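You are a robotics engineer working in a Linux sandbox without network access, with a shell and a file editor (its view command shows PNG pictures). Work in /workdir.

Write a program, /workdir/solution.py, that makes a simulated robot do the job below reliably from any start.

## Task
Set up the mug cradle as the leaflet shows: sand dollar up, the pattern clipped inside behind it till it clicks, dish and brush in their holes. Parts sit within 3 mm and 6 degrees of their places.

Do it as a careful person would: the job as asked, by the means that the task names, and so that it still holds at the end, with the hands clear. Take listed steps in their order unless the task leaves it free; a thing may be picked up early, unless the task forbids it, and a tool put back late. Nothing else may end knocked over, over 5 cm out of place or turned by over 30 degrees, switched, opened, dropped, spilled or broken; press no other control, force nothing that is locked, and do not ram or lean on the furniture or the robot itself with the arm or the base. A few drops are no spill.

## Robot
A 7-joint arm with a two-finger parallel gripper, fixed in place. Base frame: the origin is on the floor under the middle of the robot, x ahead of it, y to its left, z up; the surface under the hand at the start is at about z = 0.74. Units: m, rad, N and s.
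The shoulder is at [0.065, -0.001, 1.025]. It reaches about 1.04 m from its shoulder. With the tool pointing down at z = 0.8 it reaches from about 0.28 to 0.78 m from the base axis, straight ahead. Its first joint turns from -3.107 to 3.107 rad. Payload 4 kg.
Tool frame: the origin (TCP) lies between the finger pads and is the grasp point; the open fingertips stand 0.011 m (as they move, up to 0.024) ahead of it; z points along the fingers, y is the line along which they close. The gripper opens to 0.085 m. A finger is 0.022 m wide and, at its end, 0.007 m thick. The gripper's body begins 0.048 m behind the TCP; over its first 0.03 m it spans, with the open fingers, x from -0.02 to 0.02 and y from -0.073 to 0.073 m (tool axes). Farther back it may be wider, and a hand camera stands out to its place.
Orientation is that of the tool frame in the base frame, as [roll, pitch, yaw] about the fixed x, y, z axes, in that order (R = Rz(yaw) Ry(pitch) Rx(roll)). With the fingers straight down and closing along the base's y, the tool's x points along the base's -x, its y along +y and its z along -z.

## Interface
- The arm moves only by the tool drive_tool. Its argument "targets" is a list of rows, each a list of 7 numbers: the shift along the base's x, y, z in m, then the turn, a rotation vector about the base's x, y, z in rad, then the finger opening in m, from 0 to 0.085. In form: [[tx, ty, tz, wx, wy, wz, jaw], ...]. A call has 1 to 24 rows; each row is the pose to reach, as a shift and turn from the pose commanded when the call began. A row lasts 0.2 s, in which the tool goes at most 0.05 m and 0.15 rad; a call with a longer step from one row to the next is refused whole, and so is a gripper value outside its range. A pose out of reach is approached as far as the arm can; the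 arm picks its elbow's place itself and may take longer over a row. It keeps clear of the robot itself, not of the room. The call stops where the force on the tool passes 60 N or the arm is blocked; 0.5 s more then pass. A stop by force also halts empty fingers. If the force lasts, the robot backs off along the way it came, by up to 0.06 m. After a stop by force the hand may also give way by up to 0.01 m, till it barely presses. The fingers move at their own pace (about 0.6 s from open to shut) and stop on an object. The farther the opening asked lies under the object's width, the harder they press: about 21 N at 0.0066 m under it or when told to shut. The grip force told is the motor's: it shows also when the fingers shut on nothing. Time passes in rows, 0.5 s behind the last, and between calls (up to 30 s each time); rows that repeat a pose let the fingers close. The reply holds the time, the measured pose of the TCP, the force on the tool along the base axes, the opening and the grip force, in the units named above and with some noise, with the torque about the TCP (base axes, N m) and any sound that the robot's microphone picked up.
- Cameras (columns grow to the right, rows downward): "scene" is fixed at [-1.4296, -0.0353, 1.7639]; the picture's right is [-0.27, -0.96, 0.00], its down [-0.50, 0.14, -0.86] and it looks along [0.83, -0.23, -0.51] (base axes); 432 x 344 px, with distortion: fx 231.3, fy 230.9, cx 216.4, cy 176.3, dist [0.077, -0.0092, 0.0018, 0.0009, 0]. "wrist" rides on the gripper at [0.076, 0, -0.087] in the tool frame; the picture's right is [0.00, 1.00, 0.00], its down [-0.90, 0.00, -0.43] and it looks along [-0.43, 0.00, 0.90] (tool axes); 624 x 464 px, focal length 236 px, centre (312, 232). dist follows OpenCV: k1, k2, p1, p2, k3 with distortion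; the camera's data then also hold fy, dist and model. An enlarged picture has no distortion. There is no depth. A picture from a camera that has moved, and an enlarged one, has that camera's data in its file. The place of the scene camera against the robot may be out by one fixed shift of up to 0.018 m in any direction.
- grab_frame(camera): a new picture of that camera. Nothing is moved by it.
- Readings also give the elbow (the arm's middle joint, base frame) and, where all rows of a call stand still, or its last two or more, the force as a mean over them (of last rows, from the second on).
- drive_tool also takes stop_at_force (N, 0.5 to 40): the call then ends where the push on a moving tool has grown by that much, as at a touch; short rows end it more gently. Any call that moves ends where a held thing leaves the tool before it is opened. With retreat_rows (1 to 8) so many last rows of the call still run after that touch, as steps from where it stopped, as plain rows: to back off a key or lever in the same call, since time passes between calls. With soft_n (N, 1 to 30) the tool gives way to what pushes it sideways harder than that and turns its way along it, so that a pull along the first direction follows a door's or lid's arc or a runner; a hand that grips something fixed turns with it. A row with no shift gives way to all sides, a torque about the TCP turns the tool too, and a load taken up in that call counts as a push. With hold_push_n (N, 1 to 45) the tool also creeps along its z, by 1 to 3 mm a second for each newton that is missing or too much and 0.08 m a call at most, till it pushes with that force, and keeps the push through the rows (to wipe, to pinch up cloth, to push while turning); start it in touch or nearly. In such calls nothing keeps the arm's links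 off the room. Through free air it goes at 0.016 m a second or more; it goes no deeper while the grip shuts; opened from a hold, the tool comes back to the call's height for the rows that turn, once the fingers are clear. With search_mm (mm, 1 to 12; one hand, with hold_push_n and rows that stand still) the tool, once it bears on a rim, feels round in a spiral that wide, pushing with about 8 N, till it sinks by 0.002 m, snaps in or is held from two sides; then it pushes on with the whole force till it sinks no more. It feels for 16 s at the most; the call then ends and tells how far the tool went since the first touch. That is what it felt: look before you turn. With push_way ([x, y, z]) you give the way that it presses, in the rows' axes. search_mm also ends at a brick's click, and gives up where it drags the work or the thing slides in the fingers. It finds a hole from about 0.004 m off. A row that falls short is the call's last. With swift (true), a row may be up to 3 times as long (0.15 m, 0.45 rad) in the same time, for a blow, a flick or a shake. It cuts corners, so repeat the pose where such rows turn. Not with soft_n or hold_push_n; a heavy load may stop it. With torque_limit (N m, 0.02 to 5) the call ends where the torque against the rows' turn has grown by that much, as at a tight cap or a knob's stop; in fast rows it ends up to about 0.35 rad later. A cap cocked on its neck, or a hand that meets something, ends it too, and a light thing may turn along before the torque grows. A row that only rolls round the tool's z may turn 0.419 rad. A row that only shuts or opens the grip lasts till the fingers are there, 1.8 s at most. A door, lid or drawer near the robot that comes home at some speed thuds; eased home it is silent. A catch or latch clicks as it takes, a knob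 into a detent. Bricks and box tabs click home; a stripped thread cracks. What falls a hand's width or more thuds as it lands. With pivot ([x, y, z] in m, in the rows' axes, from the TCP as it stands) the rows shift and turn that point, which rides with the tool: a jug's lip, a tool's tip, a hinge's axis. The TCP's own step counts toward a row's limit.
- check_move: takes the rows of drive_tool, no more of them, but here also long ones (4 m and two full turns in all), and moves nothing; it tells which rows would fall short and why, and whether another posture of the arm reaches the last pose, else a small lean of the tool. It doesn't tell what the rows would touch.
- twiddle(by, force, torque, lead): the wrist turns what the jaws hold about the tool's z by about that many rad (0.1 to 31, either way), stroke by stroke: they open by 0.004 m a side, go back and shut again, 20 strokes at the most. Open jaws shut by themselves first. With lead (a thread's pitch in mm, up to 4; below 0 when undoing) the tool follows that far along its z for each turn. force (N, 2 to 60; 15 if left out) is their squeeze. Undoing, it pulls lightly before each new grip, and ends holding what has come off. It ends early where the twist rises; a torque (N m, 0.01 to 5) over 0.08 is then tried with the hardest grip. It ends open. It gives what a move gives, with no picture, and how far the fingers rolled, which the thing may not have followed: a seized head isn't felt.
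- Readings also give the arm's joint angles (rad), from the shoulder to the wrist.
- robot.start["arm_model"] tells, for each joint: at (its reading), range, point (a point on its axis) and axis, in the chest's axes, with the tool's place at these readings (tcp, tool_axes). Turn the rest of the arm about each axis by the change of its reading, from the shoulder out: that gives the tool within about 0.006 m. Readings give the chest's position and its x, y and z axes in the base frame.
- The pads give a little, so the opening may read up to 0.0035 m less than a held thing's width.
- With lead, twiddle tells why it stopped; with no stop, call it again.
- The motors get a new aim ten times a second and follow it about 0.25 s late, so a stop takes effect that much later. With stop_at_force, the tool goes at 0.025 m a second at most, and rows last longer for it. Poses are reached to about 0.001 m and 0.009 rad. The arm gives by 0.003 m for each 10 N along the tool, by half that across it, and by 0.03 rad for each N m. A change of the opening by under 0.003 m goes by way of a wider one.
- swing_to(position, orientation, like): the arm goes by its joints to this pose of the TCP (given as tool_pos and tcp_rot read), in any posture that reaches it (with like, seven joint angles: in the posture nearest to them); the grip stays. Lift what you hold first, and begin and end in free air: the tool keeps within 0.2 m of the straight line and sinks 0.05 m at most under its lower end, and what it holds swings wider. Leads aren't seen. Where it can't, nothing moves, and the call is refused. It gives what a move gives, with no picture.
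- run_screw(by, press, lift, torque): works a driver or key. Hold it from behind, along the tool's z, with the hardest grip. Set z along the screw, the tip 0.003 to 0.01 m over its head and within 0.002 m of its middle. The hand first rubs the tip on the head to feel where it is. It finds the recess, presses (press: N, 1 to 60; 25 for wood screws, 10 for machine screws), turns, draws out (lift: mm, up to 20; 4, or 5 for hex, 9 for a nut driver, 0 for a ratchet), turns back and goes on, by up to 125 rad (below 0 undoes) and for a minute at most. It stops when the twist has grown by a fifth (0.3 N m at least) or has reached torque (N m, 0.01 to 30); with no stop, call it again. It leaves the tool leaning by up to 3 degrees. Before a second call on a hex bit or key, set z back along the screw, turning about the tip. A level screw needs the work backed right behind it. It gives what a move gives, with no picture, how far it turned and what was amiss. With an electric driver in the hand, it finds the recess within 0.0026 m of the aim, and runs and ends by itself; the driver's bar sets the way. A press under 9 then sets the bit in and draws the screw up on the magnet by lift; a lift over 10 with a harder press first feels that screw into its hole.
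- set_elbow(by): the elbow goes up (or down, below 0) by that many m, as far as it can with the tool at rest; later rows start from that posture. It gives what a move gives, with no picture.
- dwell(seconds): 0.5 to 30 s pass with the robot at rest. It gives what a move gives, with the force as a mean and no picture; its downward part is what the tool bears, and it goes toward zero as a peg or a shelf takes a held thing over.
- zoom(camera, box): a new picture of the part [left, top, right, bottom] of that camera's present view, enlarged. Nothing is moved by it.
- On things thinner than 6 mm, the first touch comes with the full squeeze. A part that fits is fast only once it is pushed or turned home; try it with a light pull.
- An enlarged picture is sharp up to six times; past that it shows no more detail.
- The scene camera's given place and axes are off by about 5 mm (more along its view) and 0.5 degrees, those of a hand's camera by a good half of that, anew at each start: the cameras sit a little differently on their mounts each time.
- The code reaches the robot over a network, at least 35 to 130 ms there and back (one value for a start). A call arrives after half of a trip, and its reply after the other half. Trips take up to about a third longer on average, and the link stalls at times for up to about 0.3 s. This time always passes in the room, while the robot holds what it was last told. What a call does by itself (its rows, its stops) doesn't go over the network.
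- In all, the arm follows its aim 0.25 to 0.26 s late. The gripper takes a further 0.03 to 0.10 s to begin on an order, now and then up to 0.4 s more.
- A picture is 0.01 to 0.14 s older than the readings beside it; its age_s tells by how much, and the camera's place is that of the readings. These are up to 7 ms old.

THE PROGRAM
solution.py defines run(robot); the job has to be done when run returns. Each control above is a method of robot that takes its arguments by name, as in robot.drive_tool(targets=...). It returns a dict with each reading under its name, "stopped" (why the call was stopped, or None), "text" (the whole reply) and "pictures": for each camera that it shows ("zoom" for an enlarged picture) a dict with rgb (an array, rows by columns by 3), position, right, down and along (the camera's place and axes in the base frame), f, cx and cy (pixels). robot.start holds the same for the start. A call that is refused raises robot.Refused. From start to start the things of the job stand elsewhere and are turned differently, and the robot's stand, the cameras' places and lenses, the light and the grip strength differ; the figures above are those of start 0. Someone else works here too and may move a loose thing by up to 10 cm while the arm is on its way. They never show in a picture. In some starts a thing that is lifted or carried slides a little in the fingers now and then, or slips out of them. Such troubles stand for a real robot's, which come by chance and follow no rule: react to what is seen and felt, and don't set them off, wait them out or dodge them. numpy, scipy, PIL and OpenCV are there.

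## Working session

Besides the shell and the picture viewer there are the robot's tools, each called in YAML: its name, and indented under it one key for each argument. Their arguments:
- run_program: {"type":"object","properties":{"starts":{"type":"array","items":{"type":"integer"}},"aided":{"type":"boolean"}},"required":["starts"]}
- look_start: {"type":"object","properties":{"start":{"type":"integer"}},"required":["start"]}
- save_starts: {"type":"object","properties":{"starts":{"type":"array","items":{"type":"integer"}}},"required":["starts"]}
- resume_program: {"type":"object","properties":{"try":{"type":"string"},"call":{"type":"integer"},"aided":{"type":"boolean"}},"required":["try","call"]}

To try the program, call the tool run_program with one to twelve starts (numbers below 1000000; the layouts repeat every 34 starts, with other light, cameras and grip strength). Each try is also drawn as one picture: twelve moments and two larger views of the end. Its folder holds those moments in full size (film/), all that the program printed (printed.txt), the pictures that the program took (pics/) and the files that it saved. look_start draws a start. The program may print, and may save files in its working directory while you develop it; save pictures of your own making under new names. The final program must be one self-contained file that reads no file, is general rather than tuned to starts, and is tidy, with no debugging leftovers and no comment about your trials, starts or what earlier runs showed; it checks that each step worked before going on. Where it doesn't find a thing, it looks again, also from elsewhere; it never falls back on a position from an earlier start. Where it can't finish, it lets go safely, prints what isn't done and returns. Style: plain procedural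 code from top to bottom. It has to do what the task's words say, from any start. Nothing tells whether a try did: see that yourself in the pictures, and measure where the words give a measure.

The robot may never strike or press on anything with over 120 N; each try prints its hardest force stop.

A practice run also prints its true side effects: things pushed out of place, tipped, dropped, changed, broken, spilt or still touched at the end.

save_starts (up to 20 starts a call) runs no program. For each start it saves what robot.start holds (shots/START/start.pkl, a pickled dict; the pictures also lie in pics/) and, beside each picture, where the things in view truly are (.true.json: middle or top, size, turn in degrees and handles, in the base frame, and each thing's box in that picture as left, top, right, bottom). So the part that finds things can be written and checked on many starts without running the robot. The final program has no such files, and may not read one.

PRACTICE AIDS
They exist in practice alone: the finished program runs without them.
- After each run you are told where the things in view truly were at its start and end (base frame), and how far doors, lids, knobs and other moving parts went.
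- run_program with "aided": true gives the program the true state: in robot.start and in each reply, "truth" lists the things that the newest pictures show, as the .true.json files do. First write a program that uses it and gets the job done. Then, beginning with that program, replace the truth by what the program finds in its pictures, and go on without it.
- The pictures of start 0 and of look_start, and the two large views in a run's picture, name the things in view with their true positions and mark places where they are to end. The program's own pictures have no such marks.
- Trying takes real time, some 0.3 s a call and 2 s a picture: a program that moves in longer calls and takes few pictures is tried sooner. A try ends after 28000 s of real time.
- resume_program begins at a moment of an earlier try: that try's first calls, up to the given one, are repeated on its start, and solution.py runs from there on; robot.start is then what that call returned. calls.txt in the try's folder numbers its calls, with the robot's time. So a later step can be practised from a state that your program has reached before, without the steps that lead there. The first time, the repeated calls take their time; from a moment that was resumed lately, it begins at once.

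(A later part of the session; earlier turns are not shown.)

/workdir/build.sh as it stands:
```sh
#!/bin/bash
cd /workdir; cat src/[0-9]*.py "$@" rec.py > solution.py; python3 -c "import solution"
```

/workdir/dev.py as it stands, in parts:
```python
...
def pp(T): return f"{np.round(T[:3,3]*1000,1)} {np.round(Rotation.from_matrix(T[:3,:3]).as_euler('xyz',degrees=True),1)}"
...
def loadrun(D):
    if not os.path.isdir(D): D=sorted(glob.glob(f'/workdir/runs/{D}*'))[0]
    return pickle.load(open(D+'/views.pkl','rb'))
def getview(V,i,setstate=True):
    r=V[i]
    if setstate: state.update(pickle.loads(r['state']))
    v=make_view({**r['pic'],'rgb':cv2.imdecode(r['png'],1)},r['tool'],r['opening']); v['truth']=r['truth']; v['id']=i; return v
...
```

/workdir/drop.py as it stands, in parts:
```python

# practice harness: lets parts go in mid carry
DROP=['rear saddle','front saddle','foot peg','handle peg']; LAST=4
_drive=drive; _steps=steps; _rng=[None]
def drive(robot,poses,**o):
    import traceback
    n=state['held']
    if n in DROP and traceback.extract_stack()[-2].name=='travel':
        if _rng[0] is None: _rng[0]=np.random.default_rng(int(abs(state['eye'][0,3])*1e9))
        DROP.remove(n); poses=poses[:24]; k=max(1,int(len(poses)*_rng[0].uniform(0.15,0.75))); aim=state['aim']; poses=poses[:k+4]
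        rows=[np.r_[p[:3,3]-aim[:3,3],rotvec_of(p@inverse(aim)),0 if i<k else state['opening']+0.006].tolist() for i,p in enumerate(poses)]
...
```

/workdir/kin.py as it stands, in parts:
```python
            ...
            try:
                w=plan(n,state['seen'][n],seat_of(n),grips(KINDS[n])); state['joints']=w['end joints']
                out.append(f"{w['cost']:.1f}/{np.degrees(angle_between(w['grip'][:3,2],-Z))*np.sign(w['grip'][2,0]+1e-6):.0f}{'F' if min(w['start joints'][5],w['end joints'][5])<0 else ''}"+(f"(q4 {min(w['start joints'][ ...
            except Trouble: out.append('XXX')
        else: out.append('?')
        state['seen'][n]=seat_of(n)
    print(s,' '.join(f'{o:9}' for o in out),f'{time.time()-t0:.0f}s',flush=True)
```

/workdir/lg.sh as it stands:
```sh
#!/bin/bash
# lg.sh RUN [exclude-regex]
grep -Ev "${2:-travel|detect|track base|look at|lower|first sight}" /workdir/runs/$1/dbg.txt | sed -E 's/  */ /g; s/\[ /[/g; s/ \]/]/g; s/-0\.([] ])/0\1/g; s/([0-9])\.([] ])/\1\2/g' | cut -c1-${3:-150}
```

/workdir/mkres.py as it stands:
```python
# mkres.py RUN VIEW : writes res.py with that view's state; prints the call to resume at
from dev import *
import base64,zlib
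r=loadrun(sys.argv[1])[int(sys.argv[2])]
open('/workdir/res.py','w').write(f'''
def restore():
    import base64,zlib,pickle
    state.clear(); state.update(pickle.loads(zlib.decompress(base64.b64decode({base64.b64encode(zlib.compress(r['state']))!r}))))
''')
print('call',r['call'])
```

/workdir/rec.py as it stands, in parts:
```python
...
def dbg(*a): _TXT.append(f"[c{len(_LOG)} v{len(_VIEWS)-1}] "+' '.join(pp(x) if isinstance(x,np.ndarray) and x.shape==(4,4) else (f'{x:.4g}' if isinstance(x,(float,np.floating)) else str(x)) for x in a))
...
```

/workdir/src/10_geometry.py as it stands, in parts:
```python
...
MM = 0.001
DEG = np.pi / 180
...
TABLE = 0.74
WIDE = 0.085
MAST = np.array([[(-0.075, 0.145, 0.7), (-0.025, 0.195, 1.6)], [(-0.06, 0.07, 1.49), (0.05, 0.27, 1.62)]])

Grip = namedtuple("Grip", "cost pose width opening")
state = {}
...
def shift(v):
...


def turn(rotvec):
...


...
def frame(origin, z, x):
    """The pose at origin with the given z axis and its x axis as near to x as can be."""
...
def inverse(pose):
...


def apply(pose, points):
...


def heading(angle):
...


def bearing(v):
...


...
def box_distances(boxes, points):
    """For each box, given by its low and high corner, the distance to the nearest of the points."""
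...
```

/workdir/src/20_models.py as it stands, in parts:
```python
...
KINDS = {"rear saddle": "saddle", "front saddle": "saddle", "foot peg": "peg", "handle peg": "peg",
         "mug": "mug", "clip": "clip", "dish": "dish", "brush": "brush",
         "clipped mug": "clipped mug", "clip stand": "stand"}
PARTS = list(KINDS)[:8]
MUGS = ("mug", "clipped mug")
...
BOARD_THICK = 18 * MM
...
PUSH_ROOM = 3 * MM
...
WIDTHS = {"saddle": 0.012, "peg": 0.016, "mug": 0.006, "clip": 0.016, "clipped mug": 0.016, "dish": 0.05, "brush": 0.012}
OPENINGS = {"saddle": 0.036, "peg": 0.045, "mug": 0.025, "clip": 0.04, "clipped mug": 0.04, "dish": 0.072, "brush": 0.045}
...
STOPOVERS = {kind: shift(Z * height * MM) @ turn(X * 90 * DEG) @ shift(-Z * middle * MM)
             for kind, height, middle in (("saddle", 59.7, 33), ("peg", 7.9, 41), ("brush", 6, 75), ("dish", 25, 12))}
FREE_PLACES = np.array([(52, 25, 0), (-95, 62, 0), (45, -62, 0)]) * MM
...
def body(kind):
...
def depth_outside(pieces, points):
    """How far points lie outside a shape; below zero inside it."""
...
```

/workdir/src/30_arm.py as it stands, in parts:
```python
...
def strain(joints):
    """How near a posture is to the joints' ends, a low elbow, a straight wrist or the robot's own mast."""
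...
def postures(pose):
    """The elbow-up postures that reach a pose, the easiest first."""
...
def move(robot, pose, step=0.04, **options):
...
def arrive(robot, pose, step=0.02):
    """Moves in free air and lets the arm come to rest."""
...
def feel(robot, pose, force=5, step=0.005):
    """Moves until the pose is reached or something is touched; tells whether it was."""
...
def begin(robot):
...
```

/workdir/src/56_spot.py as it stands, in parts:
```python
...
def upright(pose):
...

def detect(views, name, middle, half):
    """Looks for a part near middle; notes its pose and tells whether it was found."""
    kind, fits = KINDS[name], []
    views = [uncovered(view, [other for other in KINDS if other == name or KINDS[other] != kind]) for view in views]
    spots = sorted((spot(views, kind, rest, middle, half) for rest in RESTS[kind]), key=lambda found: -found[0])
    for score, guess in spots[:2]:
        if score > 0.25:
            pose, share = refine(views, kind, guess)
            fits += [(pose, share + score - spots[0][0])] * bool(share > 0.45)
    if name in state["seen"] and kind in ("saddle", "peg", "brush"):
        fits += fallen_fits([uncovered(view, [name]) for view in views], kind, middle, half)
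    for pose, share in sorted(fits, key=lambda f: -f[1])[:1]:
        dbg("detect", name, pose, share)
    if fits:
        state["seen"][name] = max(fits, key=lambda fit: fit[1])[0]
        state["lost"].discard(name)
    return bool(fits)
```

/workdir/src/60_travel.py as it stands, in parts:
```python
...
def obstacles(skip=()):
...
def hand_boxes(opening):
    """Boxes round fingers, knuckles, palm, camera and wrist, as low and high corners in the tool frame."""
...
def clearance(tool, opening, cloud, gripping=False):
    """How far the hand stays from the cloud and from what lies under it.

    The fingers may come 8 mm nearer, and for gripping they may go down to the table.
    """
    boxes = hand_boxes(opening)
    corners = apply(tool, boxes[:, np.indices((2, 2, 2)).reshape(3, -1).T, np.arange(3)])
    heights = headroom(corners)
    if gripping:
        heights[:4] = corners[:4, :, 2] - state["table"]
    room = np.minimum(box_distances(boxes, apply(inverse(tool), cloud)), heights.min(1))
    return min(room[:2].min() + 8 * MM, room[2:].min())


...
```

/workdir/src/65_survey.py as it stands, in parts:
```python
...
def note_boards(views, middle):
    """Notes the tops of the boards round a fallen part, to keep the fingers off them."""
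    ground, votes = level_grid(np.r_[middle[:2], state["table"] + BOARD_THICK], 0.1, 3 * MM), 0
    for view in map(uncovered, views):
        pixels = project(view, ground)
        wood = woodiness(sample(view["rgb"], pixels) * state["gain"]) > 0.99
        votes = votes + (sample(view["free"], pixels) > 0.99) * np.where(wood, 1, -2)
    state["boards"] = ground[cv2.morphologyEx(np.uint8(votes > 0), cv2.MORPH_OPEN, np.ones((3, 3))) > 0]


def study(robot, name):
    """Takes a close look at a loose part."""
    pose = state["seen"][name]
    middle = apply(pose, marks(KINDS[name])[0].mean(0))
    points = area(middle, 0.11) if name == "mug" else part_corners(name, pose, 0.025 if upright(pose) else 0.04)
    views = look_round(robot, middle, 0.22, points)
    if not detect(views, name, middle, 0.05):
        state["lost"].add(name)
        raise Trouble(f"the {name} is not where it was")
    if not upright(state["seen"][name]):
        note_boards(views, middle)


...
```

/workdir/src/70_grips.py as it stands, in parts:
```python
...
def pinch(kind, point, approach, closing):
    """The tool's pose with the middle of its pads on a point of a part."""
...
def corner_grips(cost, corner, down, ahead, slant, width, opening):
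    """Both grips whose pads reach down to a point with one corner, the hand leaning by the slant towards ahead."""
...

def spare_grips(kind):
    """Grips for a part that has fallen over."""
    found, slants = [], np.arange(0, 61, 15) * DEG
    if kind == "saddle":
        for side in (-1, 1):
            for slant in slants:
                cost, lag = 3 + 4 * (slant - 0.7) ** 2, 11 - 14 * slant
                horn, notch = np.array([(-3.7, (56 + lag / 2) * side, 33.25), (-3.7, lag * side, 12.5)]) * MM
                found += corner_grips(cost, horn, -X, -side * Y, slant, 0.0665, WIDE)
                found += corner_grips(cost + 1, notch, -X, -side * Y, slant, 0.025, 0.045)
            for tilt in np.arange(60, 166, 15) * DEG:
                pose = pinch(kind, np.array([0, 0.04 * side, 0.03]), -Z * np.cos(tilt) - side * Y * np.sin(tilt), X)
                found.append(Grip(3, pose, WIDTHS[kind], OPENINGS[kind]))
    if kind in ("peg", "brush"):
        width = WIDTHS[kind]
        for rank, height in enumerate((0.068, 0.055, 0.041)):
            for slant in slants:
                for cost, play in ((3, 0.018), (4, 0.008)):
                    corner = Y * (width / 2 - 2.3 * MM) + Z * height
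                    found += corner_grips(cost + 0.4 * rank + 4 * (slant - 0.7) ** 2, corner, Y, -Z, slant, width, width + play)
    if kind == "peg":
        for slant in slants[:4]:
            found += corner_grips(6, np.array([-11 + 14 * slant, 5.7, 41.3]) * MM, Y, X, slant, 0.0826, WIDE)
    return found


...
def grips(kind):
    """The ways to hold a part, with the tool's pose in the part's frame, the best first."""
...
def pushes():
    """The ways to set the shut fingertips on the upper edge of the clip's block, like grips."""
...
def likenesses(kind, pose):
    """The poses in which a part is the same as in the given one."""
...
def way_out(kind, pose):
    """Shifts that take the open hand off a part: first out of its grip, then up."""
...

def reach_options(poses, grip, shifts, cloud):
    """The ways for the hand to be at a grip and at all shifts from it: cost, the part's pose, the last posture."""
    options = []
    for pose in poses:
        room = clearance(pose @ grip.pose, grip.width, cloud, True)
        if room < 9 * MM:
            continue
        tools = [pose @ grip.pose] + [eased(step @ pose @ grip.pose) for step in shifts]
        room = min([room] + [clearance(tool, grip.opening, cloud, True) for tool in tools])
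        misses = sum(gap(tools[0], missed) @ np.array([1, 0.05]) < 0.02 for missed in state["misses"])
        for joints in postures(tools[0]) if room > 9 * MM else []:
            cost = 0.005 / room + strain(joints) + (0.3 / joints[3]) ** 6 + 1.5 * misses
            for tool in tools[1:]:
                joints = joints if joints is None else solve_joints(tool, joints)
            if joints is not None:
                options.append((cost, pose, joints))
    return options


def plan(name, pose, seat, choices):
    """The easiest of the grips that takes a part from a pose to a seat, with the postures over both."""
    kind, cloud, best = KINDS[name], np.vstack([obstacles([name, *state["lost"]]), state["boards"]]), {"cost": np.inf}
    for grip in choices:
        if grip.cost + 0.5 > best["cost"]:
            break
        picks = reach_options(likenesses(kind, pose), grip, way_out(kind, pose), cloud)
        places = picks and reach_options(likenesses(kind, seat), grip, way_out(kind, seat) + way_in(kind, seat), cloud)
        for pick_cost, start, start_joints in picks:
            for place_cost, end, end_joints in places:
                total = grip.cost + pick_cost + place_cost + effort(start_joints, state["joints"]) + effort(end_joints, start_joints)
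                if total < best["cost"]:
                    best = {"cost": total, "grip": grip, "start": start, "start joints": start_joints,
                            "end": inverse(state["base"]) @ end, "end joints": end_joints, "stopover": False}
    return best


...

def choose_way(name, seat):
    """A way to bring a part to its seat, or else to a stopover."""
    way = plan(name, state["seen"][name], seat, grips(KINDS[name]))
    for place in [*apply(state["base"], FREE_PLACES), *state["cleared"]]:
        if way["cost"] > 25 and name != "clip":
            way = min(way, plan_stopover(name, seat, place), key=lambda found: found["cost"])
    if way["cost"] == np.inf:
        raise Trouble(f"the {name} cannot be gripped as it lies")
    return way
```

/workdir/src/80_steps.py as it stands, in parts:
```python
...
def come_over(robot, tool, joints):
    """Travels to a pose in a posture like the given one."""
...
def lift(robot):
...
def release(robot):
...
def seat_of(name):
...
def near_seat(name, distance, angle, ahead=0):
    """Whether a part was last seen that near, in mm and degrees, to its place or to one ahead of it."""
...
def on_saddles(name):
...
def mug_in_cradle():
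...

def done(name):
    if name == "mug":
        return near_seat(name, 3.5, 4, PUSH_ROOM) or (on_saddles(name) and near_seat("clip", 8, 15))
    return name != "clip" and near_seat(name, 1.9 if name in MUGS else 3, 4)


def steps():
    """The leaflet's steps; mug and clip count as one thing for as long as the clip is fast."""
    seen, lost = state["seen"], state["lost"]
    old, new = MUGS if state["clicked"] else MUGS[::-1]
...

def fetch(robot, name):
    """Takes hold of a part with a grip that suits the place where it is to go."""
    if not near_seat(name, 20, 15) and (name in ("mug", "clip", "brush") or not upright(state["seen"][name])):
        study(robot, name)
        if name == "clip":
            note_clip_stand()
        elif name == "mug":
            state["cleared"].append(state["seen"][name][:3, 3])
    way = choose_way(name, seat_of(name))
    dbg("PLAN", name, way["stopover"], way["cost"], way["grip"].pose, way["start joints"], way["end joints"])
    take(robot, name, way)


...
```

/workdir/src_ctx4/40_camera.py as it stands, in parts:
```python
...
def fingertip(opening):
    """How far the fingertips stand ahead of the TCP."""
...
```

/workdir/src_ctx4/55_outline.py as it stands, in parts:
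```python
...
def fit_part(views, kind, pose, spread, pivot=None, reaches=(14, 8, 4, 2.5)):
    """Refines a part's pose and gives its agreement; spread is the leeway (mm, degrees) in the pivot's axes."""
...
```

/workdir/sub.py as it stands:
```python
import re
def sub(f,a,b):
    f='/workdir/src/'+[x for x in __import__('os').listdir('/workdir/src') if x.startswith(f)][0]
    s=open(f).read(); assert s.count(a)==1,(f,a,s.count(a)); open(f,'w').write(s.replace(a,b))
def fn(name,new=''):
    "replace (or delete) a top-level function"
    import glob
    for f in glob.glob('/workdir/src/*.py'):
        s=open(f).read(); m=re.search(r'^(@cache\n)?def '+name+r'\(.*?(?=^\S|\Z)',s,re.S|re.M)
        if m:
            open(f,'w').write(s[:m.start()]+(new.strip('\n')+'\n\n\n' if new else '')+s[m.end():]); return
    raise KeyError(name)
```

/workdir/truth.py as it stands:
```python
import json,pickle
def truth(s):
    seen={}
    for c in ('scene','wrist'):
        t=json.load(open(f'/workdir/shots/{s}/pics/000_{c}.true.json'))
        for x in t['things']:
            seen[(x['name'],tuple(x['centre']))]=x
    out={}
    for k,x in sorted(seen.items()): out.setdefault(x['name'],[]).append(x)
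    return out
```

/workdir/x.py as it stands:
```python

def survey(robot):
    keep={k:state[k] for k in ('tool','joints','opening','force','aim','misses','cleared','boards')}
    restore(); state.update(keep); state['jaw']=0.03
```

View /workdir/pics/a.png

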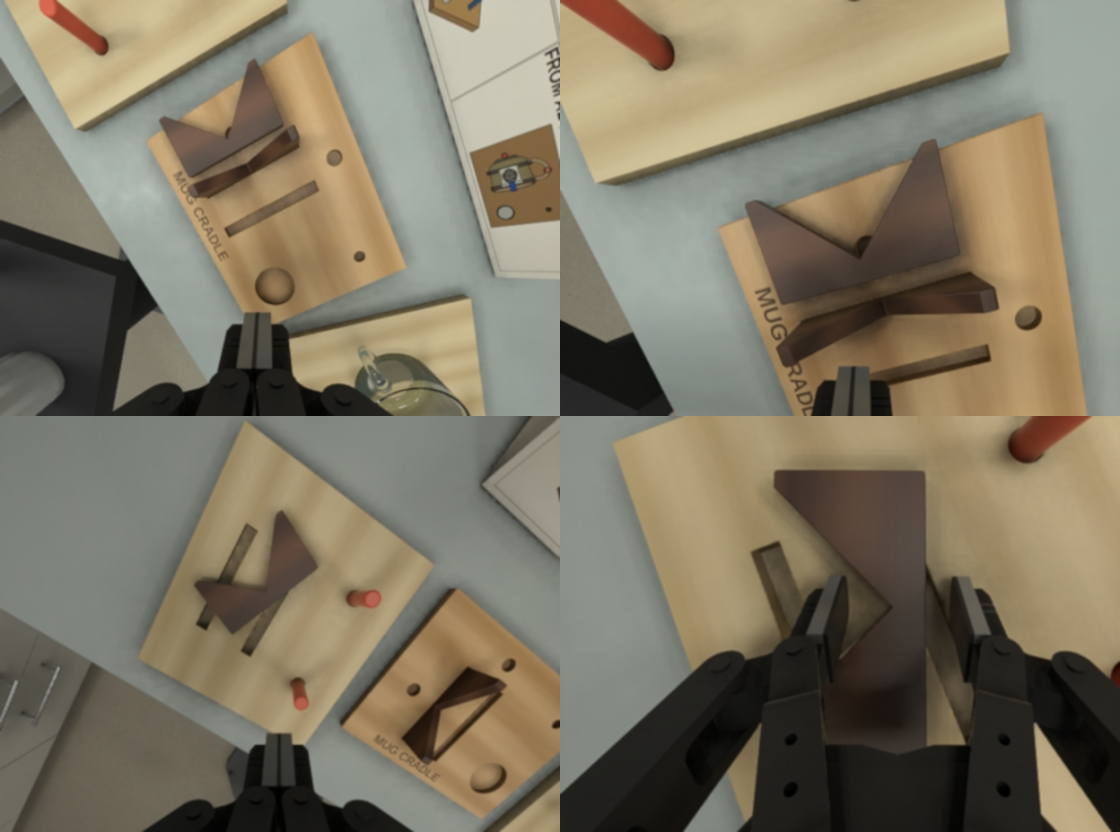

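```bash
cd /workdir && cat > e.py <<'E'
from sub import *
fn('spare_grips','''
def spare_grips(kind):
    """Grips for a part that has fallen over: a saddle across a horn, a rod with the pads' corners or by its ends."""
    found, width = [], WIDTHS[kind]
    for slant in np.arange(0, 61, 15) * DEG:
        cost = 3 + 4 * (slant - 0.7) ** 2
        for side in (-1, 1) if kind == "saddle" else ():
            corner = np.array([-3.7, (61.5 - 7 * slant) * side, 33.25]) * MM
            found += corner_grips(cost, corner, -X, -side * Y, slant, 0.0665, WIDE)
            approach = -Z * np.cos(1 + 2 * slant) - side * Y * np.sin(1 + 2 * slant)
            found.append(Grip(3, pinch(kind, np.array([0, 0.04 * side, 0.03]), approach, X), width, OPENINGS[kind]))
        for rank, height in enumerate((0.068, 0.055, 0.041)) if kind in ("peg", "brush") else ():
            for tight, play in enumerate((0.018, 0.008)):
                corner = Y * (width / 2 - 2.3 * MM) + Z * height
                found += corner_grips(cost + 0.4 * rank + tight, corner, Y, -Z, slant, width, width + play)
        for lag in (11, 6) if kind == "peg" and slant < 1 else ():
            found += corner_grips(6, np.array([15 * slant - lag, 5.7, 41.3]) * MM, Y, X, slant, 0.0826, WIDE)
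    return found
''')
sub('70','''        room = clearance(pose @ grip.pose, grip.width, cloud, True)
''','''        room = clearance(pose @ grip.pose, grip.width, cloud, True) if (pose @ grip.pose)[2, 2] < 0.15 else 0
''')
sub('70','@ np.array([1, 0.05]) < 0.02 for','@ np.array([1, 0.05]) < 0.035 for')
sub('70','kind, cloud, best = KINDS[name], np.vstack([obstacles([name, *state["lost"]]), state["boards"]]), {"cost": np.inf}','kind, cloud, best = KINDS[name], surroundings(name), {"cost": np.inf}')
sub('70','def reach_options(','''def surroundings(name):
    return np.vstack([obstacles([name, *state["lost"]]), state["boards"]])


def reach_options(''')
sub('70','def choose_way(','''def awkwardness(kind, pose, cloud, limit):
    """The cost of the easiest grip on a part in a pose, up to a limit."""
    for grip in grips(kind):
        if grip.cost + 0.5 < limit:
            options = reach_options(likenesses(kind, pose), grip, way_out(kind, pose), cloud)
            limit = min([limit] + [grip.cost + option[0] for option in options])
    return limit


def plan_slide(name):
    """How a fingertip can slide a fallen part to where it is easier to grip: tool pose, shift and posture, or None."""
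    kind, pose, cloud = KINDS[name], state["seen"][name], surroundings(name)
    spots = apply(pose, [(0, y, 0.022) for y in (-0.038, 0.038)] if kind == "saddle" else [Z * 0.025, Z * 0.06])
    outward = heading(bearing(pose[:3, 3] - state["shoulder"]))
    touches = [frame(spot + Z * WIDTHS[kind] / 2, outward * lean - Z, outward) @ turn(Z * roll) @ shift(-Z * fingertip(0))
               for spot in spots for lean in (0, 0.5) for roll in (0, -1.5, 1.5)]
    limit, best = awkwardness(kind, pose, cloud, 40) - 2, None
    for step in [length * heading(degrees * DEG) for length in (0.03, 0.06) for degrees in range(0, 360, 30)]:
        sunk = min(depth_outside(body(kind), apply(inverse(shift(step * k / 3) @ pose), cloud)).min() for k in (1, 2, 3))
        if limit < 5 or sunk < -2.5 * MM:
            continue
        cost = awkwardness(kind, shift(step) @ pose, cloud, limit) + 20 * np.linalg.norm(step)
        for touch in touches if cost < limit else []:
            shifts = [shift(step), shift(step + Z * 0.05), shift(Z * 0.07)]
            for reach, _, joints in reach_options([touch], Grip(0, np.eye(4), 0, 0), shifts, cloud):
                if cost + reach < limit:
                    limit, best = cost + reach, (touch, step, joints)
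    return best


def choose_way(''')
sub('65','''    state["boards"] = ground[cv2.morphologyEx(np.uint8(votes > 0), cv2.MORPH_OPEN, np.ones((3, 3))) > 0]
''','''    tops = cv2.morphologyEx(np.uint8(votes > 0), cv2.MORPH_OPEN, np.ones((3, 3)))
    state["boards"] = np.vstack([ground[tops > 0], ground[tops > cv2.erode(tops, None)] - Z * BOARD_THICK * 0.6])
''')
sub('65','BOARD_THICK], 0.1, 3 * MM), 0','BOARD_THICK], 0.12, 4 * MM), 0')
sub('65','0.025 if upright(pose) else 0.04','0.025 if upright(pose) else 0.05')
sub('80','def fetch(robot, name):','''def slide(robot, name, touch, step, joints):
    """Sets the shut fingertips on a fallen part and draws it along."""
    dbg("SLIDE", touch, step * 1e3)
    state["jaw"] = 0
    come_over(robot, shift(Z * 0.07) @ touch, joints)
    arrive(robot, shift(Z * 0.014) @ touch, 0.012)
    if feel(robot, shift(-Z * 0.005) @ touch, 2.5, 0.0017):
        move(robot, shift(-Z * 1.5 * MM) @ state["aim"])
        dbg("  pressing", state["force"])
        feel(robot, shift(step) @ state["aim"], 12)
        dbg("  slid", state["force"])
        state["seen"][name] = shift(step) @ state["seen"][name]
    lift(robot)
    study(robot, name)


def fetch(robot, name):''')
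sub('80','''    way = choose_way(name, seat_of(name))
''','''        elif KINDS[name] in ("saddle", "peg", "brush") and not upright(state["seen"][name]) and (way := plan_slide(name)):
            slide(robot, name, *way)
    way = choose_way(name, seat_of(name))
''')
E
python3 e.py; python3 mkres.py 034_start15 25; sed -i "s/^DROP=.*/DROP=['foot peg','handle peg']; LAST=4/" drop.py; ./build.sh res.py x.py drop.py
```

```text
call 73
```

resume_program:
  try: "034_start15"
  call: 71
  aided: true

```text
start 15: the program ran to its end; ended at 354 s after 62 calls; force stops 0; side effects: none; picture: runs/035_start15/film.png
truly, at the start (base frame, m): cradle base middle [0.352, 0.38, 0.75], turned -45.0 degrees; notched saddle middle [0.072, 0.62, 0.779], turned -49.0 degrees; red peg middle [0.116, 0.479, 0.787], turned -49.0 degrees; notched saddle middle [0.112, 0.575, 0.779], turned -49.0 degrees; red peg middle [0.206, 0.558, 0.787], turned -49.0 degrees; frosted glass mug middle [0.551, 0.221, 0.805], turned -35.0 degrees; paint dish middle [0.494, 0.122, 0.77], turned -55.0 degrees; chubby blue brush middle [0.55, 0.051, 0.821], turned -55.0 degrees; pattern clip middle [0.699, 0.173, 0.816], turned -55.0 degrees; cradle parts board middle [0.118, 0.567, 0.749], turned -49.0 degrees
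truly, at the end (base frame, m): cradle base middle [0.352, 0.38, 0.75], turned -45.0 degrees; notched saddle middle [0.249, 0.475, 0.766], turned 136.0 degrees; red peg middle [0.116, 0.479, 0.787], turned -49.0 degrees; notched saddle middle [0.307, 0.409, 0.783], turned 135.0 degrees; red peg middle [0.206, 0.558, 0.787], turned -49.0 degrees; frosted glass mug middle [0.551, 0.221, 0.805], turned -35.0 degrees; paint dish middle [0.494, 0.122, 0.77], turned -55.0 degrees; chubby blue brush middle [0.55, 0.051, 0.821], turned -55.0 degrees; pattern clip middle [0.699, 0.173, 0.816], turned -55.0 degrees; cradle parts board middle [0.118, 0.567, 0.749], turned -49.0 degrees; leaflet middle [0.556, 0.599, 0.873], turned -46.0 degrees
not done: ['front saddle', 'foot peg', 'handle peg']
```

```bash
cd /workdir && ./lg.sh 035_start15 'travel|track|look at|first|inspect|heard|out of reach' 110 | head -60
```

```text
[c7 v2] detect front saddle [287.6 419.9 766.2] [-160.7 89.4 -26.7] 0.7403
[c7 v2] SLIDE [299.6 462.1 795.8] [180 0 147.5] [-25.98 15 0]
[c11 v2] pressing [-0.5 -0.8 2.5]
[c12 v2] slid [2.1 -1 2.5]
[c20 v5] detect front saddle [274.2 430.2 765.5] [-27.5 89.6 109.7] 0.7386
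[c20 v5] TROUBLE the front saddle cannot be gripped as it lies
[c26 v8] detect front saddle [274 430.1 765.9] [-124.9 89.7 12.2] 0.7171
[c26 v8] SLIDE [283.7 472.9 795.7] [180 0 63.6] [0 30 0]
[c30 v8] pressing [-0.2 -1.5 3.8]
[c31 v8] slid [-0.1 -2.3 4.4]
[c38 v11] detect front saddle [273.8 453 765.7] [22 -89.9 -64.5] 0.7833
[c38 v11] TROUBLE the front saddle cannot be gripped as it lies
[c44 v14] detect front saddle [273.3 453 765.6] [32.6 -89.9 -75.3] 0.7885
[c44 v14] TROUBLE the front saddle cannot be gripped as it lies
[c50 v17] detect front saddle [273.8 453.1 765.4] [92.1 -89.9 -134.7] 0.8079
[c50 v17] TROUBLE the front saddle cannot be gripped as it lies
[c56 v20] detect front saddle [273.4 452.9 765.7] [155.2 -89.9 162.1] 0.7872
[c56 v20] TROUBLE the front saddle cannot be gripped as it lies
[c62 v23] detect front saddle [273.7 452.9 765.6] [-144.3 89.7 -7] 0.7716
[c62 v23] TROUBLE the front saddle cannot be gripped as it lies
```

```bash
cd /workdir && sed -n '9,13p;29,32p' runs/035_start15/log.txt | cut -c1-120; cat > t2.py <<'E'
from dev import *
V=loadrun('035_start15'); v=getview(V,21); name='front saddle'; kind='saddle'; P=state['seen'][name]; cloud=surroundings(name)
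for g in grips(kind):
    o=reach_options(likenesses(kind,P),g,way_out(kind,P),cloud)
    if o: print('pick',f'{g.cost:.1f}',pp(g.pose),[round(x[0],1) for x in o])
for g in grips(kind):
    for p in likenesses(kind,P):
        T=p@g.pose
        if g.width>0.06 and T[2,2]<-0.3:
            b=hand_boxes(g.opening); print(f'{g.cost:.1f}',T[:3,2],T[2,0].round(1),box_distances(b,apply(inverse(T),cloud)).round(3)*1e3,[round(strain(q),1) for q in postures(T)])
for place in apply(state['base'],FREE_PLACES)[:1]:
    for d in range(0,360,30):
        rest=shift(place)@turn(Z*d*DEG)@STOPOVERS[kind]
        print(d,f"{depth_outside(body(kind), apply(inverse(rest), obstacles([name]))).min():.3f}",f"{plan(name,rest,seat_of(name),grips(kind))['cost']:.1f}",f"{plan(name,P,rest,grips(kind))['cost']:.1f}",end=' | ')
E
python3 t2.py | sed 's/np.float64//g'
```

```text
9 drive 7  t155.0 p[0.3, 0.4593, 0.8101] F[0.9, 0.1, 0.1] M[0.01, 0.0, -0.04] o0.0 g34.2 q[ 1.1  0.7  0.   1.6 -0.   0.8
10 drive 12 {'stop_at_force': 2.5} t157.7 p[0.3005, 0.46, 0.7957] F[-0.8, 0.2, 0.8] M[-0.02, 0.02, 0.0] o0.0 g34.2 q[ 1.
11 drive 1  t158.6 p[0.3006, 0.4602, 0.7957] F[-0.5, -0.8, 2.5] M[0.0, 0.01, 0.0] o0.0 g33.7 q[ 1.1  0.8  0.   1.6 -0.  
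12 drive 7 {'stop_at_force': 12} t160.7 p[0.2748, 0.4754, 0.7957] F[2.1, -1.0, 2.5] M[-0.01, 0.02, -0.04] o0.0 g33.9 q[ 
13 drive 8  t162.9 p[0.2746, 0.4753, 0.8646] F[-0.7, 0.4, -0.9] M[-0.01, -0.01, 0.01] o0.0 g33.5 q[ 1.2  0.7  0.   1.5 -
29 drive 12 {'stop_at_force': 2.5} t217.6 p[0.2842, 0.4706, 0.7958] F[0.0, 0.6, -0.2] M[0.01, 0.02, -0.01] o0.0 g33.6 q[
30 drive 1  t218.5 p[0.2843, 0.4712, 0.7959] F[-0.2, -1.5, 3.8] M[-0.04, 0.0, 0.02] o0.0 g31.3 q[ 1.3  0.8  0.3  1.6 -0.
31 drive 7 {'stop_at_force': 12} t220.5 p[0.2847, 0.5011, 0.7959] F[-0.1, -2.3, 4.4] M[-0.05, -0.05, 0.01] o0.0 g32.0 q[
32 drive 8  t222.8 p[0.2835, 0.502, 0.8653] F[0.5, -0.9, 0.0] M[0.01, 0.01, 0.03] o0.0 g33.5 q[ 1.3  0.7  0.3  1.4 -0.2 
pick 3.8 [15.6 53.5 33.2] [ 90.   0. -75.] [(1.2)]
pick 4.6 [15.6 53.5 33.2] [-90.  -0. 105.] [(0.5)]
3.0 [ 0.48  0.52 -0.71] 0.7 [  8.   8.   6.  19.  19.  53.  56. 107.] [(0.6)]
3.0 [-0.48 -0.52 -0.71] 0.7 [  8.   9.  30.  20.  35.  59.  69. 133.] []
3.1 [ 0.34  0.37 -0.87] 0.5 [ 10.   9.   6.  20.  14.  52.  57. 105.] [(0.4), (1.0)]
3.1 [-0.34 -0.37 -0.87] 0.5 [  9.  10.  19.  12.  25.  58.  58. 125.] [(1.1), (1.3)]
3.5 [ 0.59  0.64 -0.5 ] 0.9 [  7.   7.  11.  20.  22.  45.  56. 112.] []
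3.5 [-0.59 -0.64 -0.5 ] 0.9 [  7.   7.  20.  20.  30.  47.  79. 122.] []
3.8 [ 0.18  0.19 -0.97] 0.3 [ 10.  10.   6.  20.  12.  51.  60. 107.] [(0.5), (0.9)]
3.8 [-0.17 -0.19 -0.97] 0.3 [ 10.  10.  10.  11.  14.  50.  50. 115.] [(0.7)]
3.8 [ 0.48  0.52 -0.71] -0.7 [  8.   8.  19.   6.  19.  53.  56. 107.] [(0.7)]
3.8 [-0.48 -0.52 -0.71] -0.7 [  9.   8.  20.  30.  35.  59.  58. 133.] []
3.9 [ 0.34  0.37 -0.87] -0.5 [  9.  10.  20.   6.  14.  52.  57. 105.] [(0.5), (0.9)]
3.9 [-0.34 -0.37 -0.87] -0.5 [ 10.   9.  12.  19.  25.  58.  70. 125.] [(0.5), (1.9)]
4.3 [ 0.59  0.64 -0.5 ] -0.9 [  7.   7.  20.  11.  22.  45.  44. 112.] []
4.3 [-0.59 -0.64 -0.5 ] -0.9 [  7.   7.  20.  20.  30.  47.  47. 122.] []
4.6 [ 0.18  0.19 -0.97] -0.3 [ 10.  10.  20.   6.  12.  51.  53. 107.] [(0.6), (0.8)]
4.6 [-0.17 -0.19 -0.97] -0.3 [ 10.  10.  11.  10.  14.  50.  71. 115.] [(0.0)]
5.0 [ 0. -0. -1.] 0.0 [ 10.  10.   6.  25.  13.  51.  44. 111.] [(0.0), (1.1)]
5.0 [ 0. -0. -1.] -0.0 [ 10.  10.   6.  11.   7.  44.  45. 106.] [(0.5)]
5.8 [ 0. -0. -1.] -0.0 [ 10.  10.  25.   6.  13.  51.  52. 111.] [(0.4), (0.8)]
5.8 [ 0. -0. -1.] 0.0 [ 10.  10.  11.   6.   7.  44.  62. 106.] [(0.0)]
0 0.052 3.1 inf | 30 0.054 inf inf | 60 0.056 inf inf | 90 0.051 inf inf | 120 0.069 inf inf | 150 0.083 inf 6.6 | 180 0.052 inf 6.6 | 210 0.054 inf inf | 240 0.055 inf inf | 270 0.050 inf 6.7 | 300 0.069 inf 6.9 | 330 0.083 inf inf | 
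```

```bash
cd /workdir && cat > t2.py <<'E'
from dev import *
V=loadrun('035_start15'); v=getview(V,21); name='front saddle'; kind='saddle'; P=state['seen'][name]; cloud=surroundings(name)
seat=seat_of(name)
for g in grips(kind):
    if g.width<0.06 and g.pose[2,2]>-0.8 and g.pose[2,2]<0.1:
        print(pp(g.pose),[(round(clearance(p@g.pose,g.opening,cloud,True)*1e3),len(postures(p@g.pose))) for p in likenesses(kind,seat)],end='  ')
        place=apply(state['base'],FREE_PLACES)[0]
        print(''.join(str(len(reach_options(likenesses(kind,shift(place)@turn(Z*d*DEG)@STOPOVERS[kind]),g,way_out(kind,P),cloud))) for d in range(0,360,30)))
E
python3 t2.py | sed 's/np.float64//g'
```

```text
[  0.  -33.9  43.9] [-180.  -45.   90.] [(0, 0), (0, 0)]  200000022221
[  0.  -26.1  43.9] [180.  45.  90.] [(1, 1), (1, 1)]  222200200211
[ 0.  26.1 43.9] [-180.  -45.   90.] [(4, 1), (4, 0)]  200200200011
[ 0.  33.9 43.9] [180.  45.  90.] [(0, 0), (0, 0)]  222000022221
[  0.  -44.6  33. ] [-180.   -57.3   90. ] [(0, 0), (-80, 0)]  222211222222
[ 0.  44.6 33. ] [180.   57.3  90. ] [(-80, 0), (-17, 0)]  222211222222
[  0.  -45.5  30.3] [-180.   -87.3   90. ] [(-16, 0), (-268, 0)]  111111111111
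[ 0.  45.5 30.3] [180.   87.3  90. ] [(-268, 0), (-72, 0)]  111111111111
```

```bash
cd /workdir && cat > e.py <<'E'
from sub import *
sub('70','''            approach = -Z * np.cos(1 + 2 * slant) - side * Y * np.sin(1 + 2 * slant)
            found.append(Grip(3, pinch(kind, np.array([0, 0.04 * side, 0.03]), approach, X), width, OPENINGS[kind]))
''','''            for tilt, point in ((slant + 30 * DEG, (0, 0.052 * side, 0.058)), (slant + 105 * DEG, (0, 0.045 * side, 0.015))):
                pose = pinch(kind, np.array(point), -Z * np.cos(tilt) - side * Y * np.sin(tilt), X)
                found.append(Grip(3 + slant, pose, width, OPENINGS[kind]))
''')
sub('60','''    return min(room[:2].min() + 8 * MM, room[2:].min())''','''    return min(4 * max(room[:2].min(), 0), room[:2].min() + 8 * MM, room[2:].min())''')
sub('60','The fingers may come 8 mm nearer, and','The fingers may come nearer than the rest, and')
sub('70','if room < 9 * MM:','if room < 4 * MM:')
sub('70','if room > 9 * MM else','if room > 4 * MM else')
sub('70','cost = 0.005 / room + strain','cost = 0.005 / room + (0.0055 / room) ** 4 + strain')
sub('70','for length in (0.03, 0.06)','for length in (0.035, 0.065)')
sub('80','move(robot, shift(-Z * 1.5 * MM) @ state["aim"])','move(robot, shift(-Z * 2.3 * MM) @ state["aim"])')
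E
python3 e.py; ./build.sh res.py x.py drop.py
```

```text
(no output)
```

resume_program:
  try: "034_start15"
  call: 71
  aided: true

```text
start 15: the program ran to its end; ended at 441 s after 163 calls; force stops 0; side effects: none; picture: runs/036_start15/film.png
truly, at the start (base frame, m): cradle base middle [0.352, 0.38, 0.75], turned -45.0 degrees; notched saddle middle [0.072, 0.62, 0.779], turned -49.0 degrees; red peg middle [0.116, 0.479, 0.787], turned -49.0 degrees; notched saddle middle [0.112, 0.575, 0.779], turned -49.0 degrees; red peg middle [0.206, 0.558, 0.787], turned -49.0 degrees; frosted glass mug middle [0.551, 0.221, 0.805], turned -35.0 degrees; paint dish middle [0.494, 0.122, 0.77], turned -55.0 degrees; chubby blue brush middle [0.55, 0.051, 0.821], turned -55.0 degrees; pattern clip middle [0.699, 0.173, 0.816], turned -55.0 degrees; cradle parts board middle [0.118, 0.567, 0.749], turned -49.0 degrees
truly, at the end (base frame, m): cradle base middle [0.352, 0.38, 0.75], turned -45.0 degrees; notched saddle middle [0.344, 0.372, 0.783], turned -45.0 degrees; red peg middle [0.395, 0.448, 0.791], turned -126.0 degrees; notched saddle middle [0.307, 0.409, 0.783], turned 135.0 degrees; red peg middle [0.279, 0.437, 0.791], turned -70.0 degrees; frosted glass mug middle [0.551, 0.221, 0.805], turned -35.0 degrees; paint dish middle [0.494, 0.122, 0.77], turned -55.0 degrees; chubby blue brush middle [0.55, 0.051, 0.821], turned -55.0 degrees; pattern clip middle [0.699, 0.173, 0.816], turned -55.0 degrees; cradle parts board middle [0.118, 0.567, 0.749], turned -49.0 degrees
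not done: []
```

```bash
cd /workdir && ./lg.sh 036_start15 'travel|track|look at|first|inspect|heard|out of reach' 100 | head -70
```

```text
[c7 v2] detect front saddle [287.7 420.1 765.9] [-127.1 89.6 6.9] 0.7284
[c7 v2] SLIDE [299.8 462.3 795.7] [180 0 147.5] [-17.5 30.31 0]
[c11 v2] pressing [0.2 -1 3.3]
[c12 v2] slid [0.3 -0.8 4.8]
[c19 v5] detect front saddle [274.9 445.9 765.6] [-1.2 89.6 135.8] 0.729
[c19 v5] PLAN front saddle True 16.19 [16.6 56.8 33.2] [90 0 -60] [1.07 1.23 0 0.49 -0.14 1.93 2.87]
[c26 v7] gripped 0.0668 [-0.06 -0.22 0.23]
[c32 v9] in hand [0.2 0 0] [-0.1 -0.4 0] 0.9402
[c34 v10] in hand [0.1 0 0] [0 -0.2 0] 0.9744
[c36 v11] in hand [0 0 0] [0 0 0] 0.9745
[c39 v11] set down [-0.4 0.72 -0.16] [0 0 0.1]
[c47 v14] detect front saddle [440.1 361.8 819.5] [-90 0 89.5] 0.8164
[c47 v14] PLAN front saddle False 6.335 [0 54.8 62.8] [180 30 90] [1.43 0.57 0 2.11 1.43 1.05 -2.6] 
[c55 v16] gripped 0.0119 [0.31 -0.03 -0.02]
[c60 v18] in hand [0 -0.2 -0.2] [0.1 0.1 0.2] 0.9217
[c62 v19] in hand [0.1 0 0] [0 0 0.1] 0.9298
[c64 v20] in hand [0 0.2 0.1] [0.1 0 0] 0.9211
[c67 v20] tap [-0.73 4.58 10.28] [-0.5 -0.2 0]
[c70 v20] tap [0.24 0.28 -0.03] [-0.4 -0.8 0.8]
[c73 v21] PLAN foot peg False 0.4922 [0 1.4 69.8] [180 15 90] [1.19 0.87 0 1.06 -0.23 1.36 -0.95] [0
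[c80 v23] gripped 0.0153 [-0.15 -0.31 1.35]
[c82 v23] DROP foot peg [270.4 460.7 888.1] [179.8 14.4 6.3]
[c82 v23] TROUBLE the foot peg slipped out of the fingers
[c89 v26] detect foot peg [215.5 545 757.5] [0 0 0] 0.9679
[c89 v26] PLAN foot peg False 0.4087 [0 1.4 69.8] [180 15 90] [1.43 0.74 0 1.3 0.29 1.14 1.4] [1.26 
[c97 v28] gripped 0.0157 [-0.28 0.12 0.21]
[c103 v29] tap [-0.79 4.4 9.38] [-0.2 0.2 -0.2]
[c106 v29] tap [0.87 0.58 7.97] [0 -1.1 0.3]
[c109 v29] tap [1 -0.37 7.79] [0.8 -0.1 -0.2]
[c112 v29] tap [-0.98 -0.79 9.58] [-1.1 -0.9 -0.1]
[c115 v29] tap [-0.93 0.12 9.49] [-0.8 -0.5 0.5]
[c118 v29] tap [-1.25 -0.03 9.48] [-0.4 0.2 0.7]
[c121 v29] tap [1.67 -0.07 -0.43] [-0.5 0.7 -0.1]
[c124 v30] PLAN handle peg False 0.5198 [0 0 70] [180 0 90] [1.45 0.57 0 1.62 0 0.95 0.47] [0.93 0.7
[c131 v32] gripped 0.0162 [0.07 -0.09 -0.05]
[c133 v32] DROP handle peg [394.8 445.9 924] [-179.6 0.6 45]
[c133 v32] TROUBLE the handle peg slipped out of the fingers
[c139 v35] detect handle peg [321.4 471.5 760] [0 0 0] 0.9167
[c139 v35] PLAN handle peg False 0.8896 [0 0 70] [180 0 90] [1.06 0.67 0 1.39 0 1.09 0.86] [0.93 0.7
[c146 v37] gripped 0.0157 [-0.04 -0.01 0.11]
[c152 v38] tap [0.01 5.61 9.92] [0.2 -0.7 -0.7]
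[c155 v38] tap [-0.71 -0.2 0.02] [0.3 0 0.9]
```

```bash
cd /workdir && python3 - <<'E'
s=open('kin.py').read()
s=s.replace("w=plan(n,state['seen'][n],seat_of(n),grips(KINDS[n]))","state['cleared']=[state['seen']['mug'][:3,3]] if n=='mug' else []; w=choose_way(n,seat_of(n))").replace("w['grip'][","w['grip'].pose[").replace("{'F' if","{'S' if w['stopover'] else ''}{'F' if")
s=s.replace("        state['seen'][n]=seat_of(n)\n","        state['seen'][n]=seat_of(n)\n        if n=='clip': out.append(f\"p{plan(n,seat_of(n),seat_of(n),pushes())['cost']:.1f}\")\n")
open('kin.py','w').write(s)
E
export OMP_NUM_THREADS=1; (python3 kin.py $(seq 0 2 33) > k0.txt 2>&1 &); python3 kin.py $(seq 1 2 33) > k1.txt 2>&1; sleep 20; sort -n k0.txt k1.txt | sed 's/  */ /g'
```

```text
0 1.0/0 0.8/0 0.3/-15 0.3/-15 1.2/40 ? p2.0 0.7/0 ? 4s
1 0.6/0 0.6/0 ? ? 1.0/35 1.8/30 p0.2 0.6/-15 0.3/0 3s
2 0.6/0 0.7/0 0.3/-15 0.3/-15 1.2/35 1.8/30 p0.2 0.6/-15 0.3/0 4s
3 0.7/0 0.6/0 0.3/-15 0.4/-15 1.0/35 1.7/30 p0.2 0.5/0 0.3/0 3s
4 2.3/15(q4 0.4) 1.0/-15 0.7/-15 0.4/-15 1.0/40 2.3/30 p1.0 0.7/0 0.3/0 5s
5 0.5/0 0.5/0 0.4/-15 ? 0.9/40 2.0/40 p0.4 0.5/0 0.4/0 2s
6 0.5/0 0.5/0 0.3/-15 0.3/-15 1.1/35 1.9/30 p0.2 0.5/0 0.3/0 3s
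7 0.7/0 1.6/-15(q4 0.4) 0.3/-15 0.4/-15 1.7/35 4.1/10 p0.3 0.7/-15 0.3/0 5s
8 0.9/0(q4 0.4) 0.5/0 0.4/-15 0.4/-15 1.3/45 2.3/50 p0.7 0.6/0 0.4/0 4s
9 0.6/0 0.6/0 0.3/-15 0.3/-15 1.0/35 1.8/30 p0.2 0.6/-15 0.3/0 4s
10 1.4/0 0.8/0 0.3/-15 0.3/-15 1.1/35 2.7/20 p0.2 0.6/0 0.3/0 3s
11 2.5/0 1.2/0 0.3/-15 0.5/-15 2.7/55 4.4/64F p1.2 0.7/0 0.4/0 8s
12 1.3/-15 0.8/0 0.3/-15 0.3/-15 1.8/-50 4.5/-68 p1.7 0.6/0 0.4/0 7s
13 1.3/0 0.7/0 0.4/-15 0.5/-15 1.1/40 2.2/40 p0.4 0.6/0 0.5/0 4s
14 0.8/0 0.5/0 0.3/-15 0.3/-15 1.2/35 1.9/30 p0.2 0.6/0 0.3/0 4s
15 0.6/0 0.5/0 0.3/-15 0.3/-15 1.1/35 1.8/30 p0.2 0.5/0 0.3/0 3s
16 0.8/0 0.7/0 0.3/-15 0.3/-15 1.7/40 4.9/60 p2.9 0.7/0 0.5/0 7s
17 1.3/15 0.6/0 0.4/-15 0.4/-15 1.2/35 1.8/30 p0.2 0.5/0 0.4/0 3s
18 6.0/15(q4 0.5) 2.0/0 0.4/-15 0.4/-15 1.3/35 1.8/30 p0.2 0.7/0 0.3/0 5s
19 1.0/0 0.6/0 0.4/-15 0.5/-15 1.1/35 1.8/30 p0.2 0.5/0 0.3/0 3s
20 1.4/15(q4 0.4) 0.8/15 0.3/-15 0.5/-15 4.0/65(q4 0.5) 4.5/68(q4 0.4) p1.9 0.7/0 0.4/15 8s
21 0.8/15 0.6/0 0.4/-15 0.4/-15 1.3/35 1.8/40 p0.3 0.5/0 0.4/0 3s
22 3.4/-15(q4 0.4) 1.0/0 0.4/-15 0.5/-15 1.2/35 1.7/30 p0.2 0.5/0 0.3/0 4s
23 0.6/0 0.5/0 0.3/-15 0.3/-15 1.1/35 1.9/30 p0.2 0.5/0 0.3/0 3s
24 0.8/15 0.7/0 0.3/-15 0.3/-15 2.0/40 3.9/-64 p1.1 0.5/0 0.3/0 7s
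25 0.6/0 0.5/0 0.4/-15 0.3/-15 1.1/40 2.0/40 p0.3 0.5/0 0.4/0 3s
26 2.7/-15(q4 0.4) 0.7/0 0.4/-15 0.5/-15 2.1/45 4.0/64F p0.8 0.6/0 0.4/0 8s
27 0.6/0 0.5/0 ? ? 3.6/60 4.0/64(q4 0.4) p1.8 0.6/0 0.4/0 6s
28 0.6/0 0.6/0 0.3/-15 0.4/-15 2.8/60 3.8/68(q4 0.4) p1.6 0.6/0 0.4/0 7s
29 0.7/0 0.5/0 0.4/-15 ? 1.2/35 1.7/30 p0.2 0.6/0 0.3/0 3s
30 1.0/0 0.5/0 0.4/-15 ? 1.2/35 1.8/30 p0.2 0.6/0 0.3/0 3s
31 0.9/0 0.7/0 0.4/-15 0.4/-15 1.1/35 1.7/30 p0.2 0.6/0 0.3/0 4s
33 0.6/0 0.6/0 0.3/-15 0.3/-15 1.5/-45 3.7/-60 p1.0 0.5/0 0.3/0 6s
```

```bash
cd /workdir && cat > e.py <<'E'
from sub import *
sub('56','def detect(','''def seated_fits(views, name):
    """Fits of the mug or the clip in the cradle, where it may have slid or rolled."""
    axis = seat_of("mug")
    guesses = [axis @ shift(Z * ahead * MM) @ turn(Z * roll * DEG) @ inverse(axis) @ seat_of(name)
               for ahead in (0, 8, 16) for roll in (0, -12, 12, -30, 30)]
    fits = [fit_part(views, KINDS[name], guess, (2, 2, 5, 3, 3, 8)) for guess in guesses]
    return [fit for fit in fits if fit[1] > 0.5]


def detect(''')
sub('56','''    for pose, share in sorted(fits''','''    if name in state["seen"] and kind in (*MUGS, "clip"):
        fits += seated_fits(views, name)
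    for pose, share in sorted(fits''')
fn('done','''
def done(name):
    """Whether a step is done; saddles that lean under the mug are righted by bedding the mug anew."""
    if name == "mug":
        return near_seat(name, 3.5, 4, PUSH_ROOM) or (on_saddles(name) and near_seat("clip", 8, 15))
    if name == "clipped mug":
        return near_seat(name, 2, 4) and all(near_seat(saddle, 3, 5) for saddle in PARTS[:2])
    return name != "clip" and (near_seat(name, 3, 4) or (name in PARTS[:2] and mug_in_cradle()))
''')
fn('run','''
def let_go(robot):
    """Leaves the hand empty and clear of the work."""
    if state["held"]:
        feel(robot, shift(-Z * 0.3) @ state["aim"], 3)
        release(robot)
    lift(robot)


def attempt(robot, action, *arguments):
    """Runs an action and tells whether it went through."""
    try:
        action(robot, *arguments)
    except (Trouble, robot.Refused) as trouble:
        dbg("TROUBLE", trouble)
        print(f"Trouble: {trouble}.")
        return False
    return True


def open_steps():
    return [name for name in steps() if not done(name)]


def run(robot):
    begin(robot)
    surveyed = any(attempt(robot, survey) for _ in range(3))
    tries = dict.fromkeys(KINDS, 0)
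    while surveyed and open_steps():
        name = state["held"] or open_steps()[0]
        tries[name] += 1
        if tries[name] > MOST_TRIES:
            break
        if not attempt(robot, install, name) and state["held"] and tries[name] % 2 == 0:
            attempt(robot, put_back)
    attempt(robot, let_go)
    print(f"Not done: {', '.join(open_steps())}." if open_steps() else "The cradle is set up.")
''')
sub('10','WIDE = 0.085\n','WIDE = 0.085\nMOST_TRIES = 8\n')
E
python3 e.py; ./build.sh
```

```text
(no output)
```

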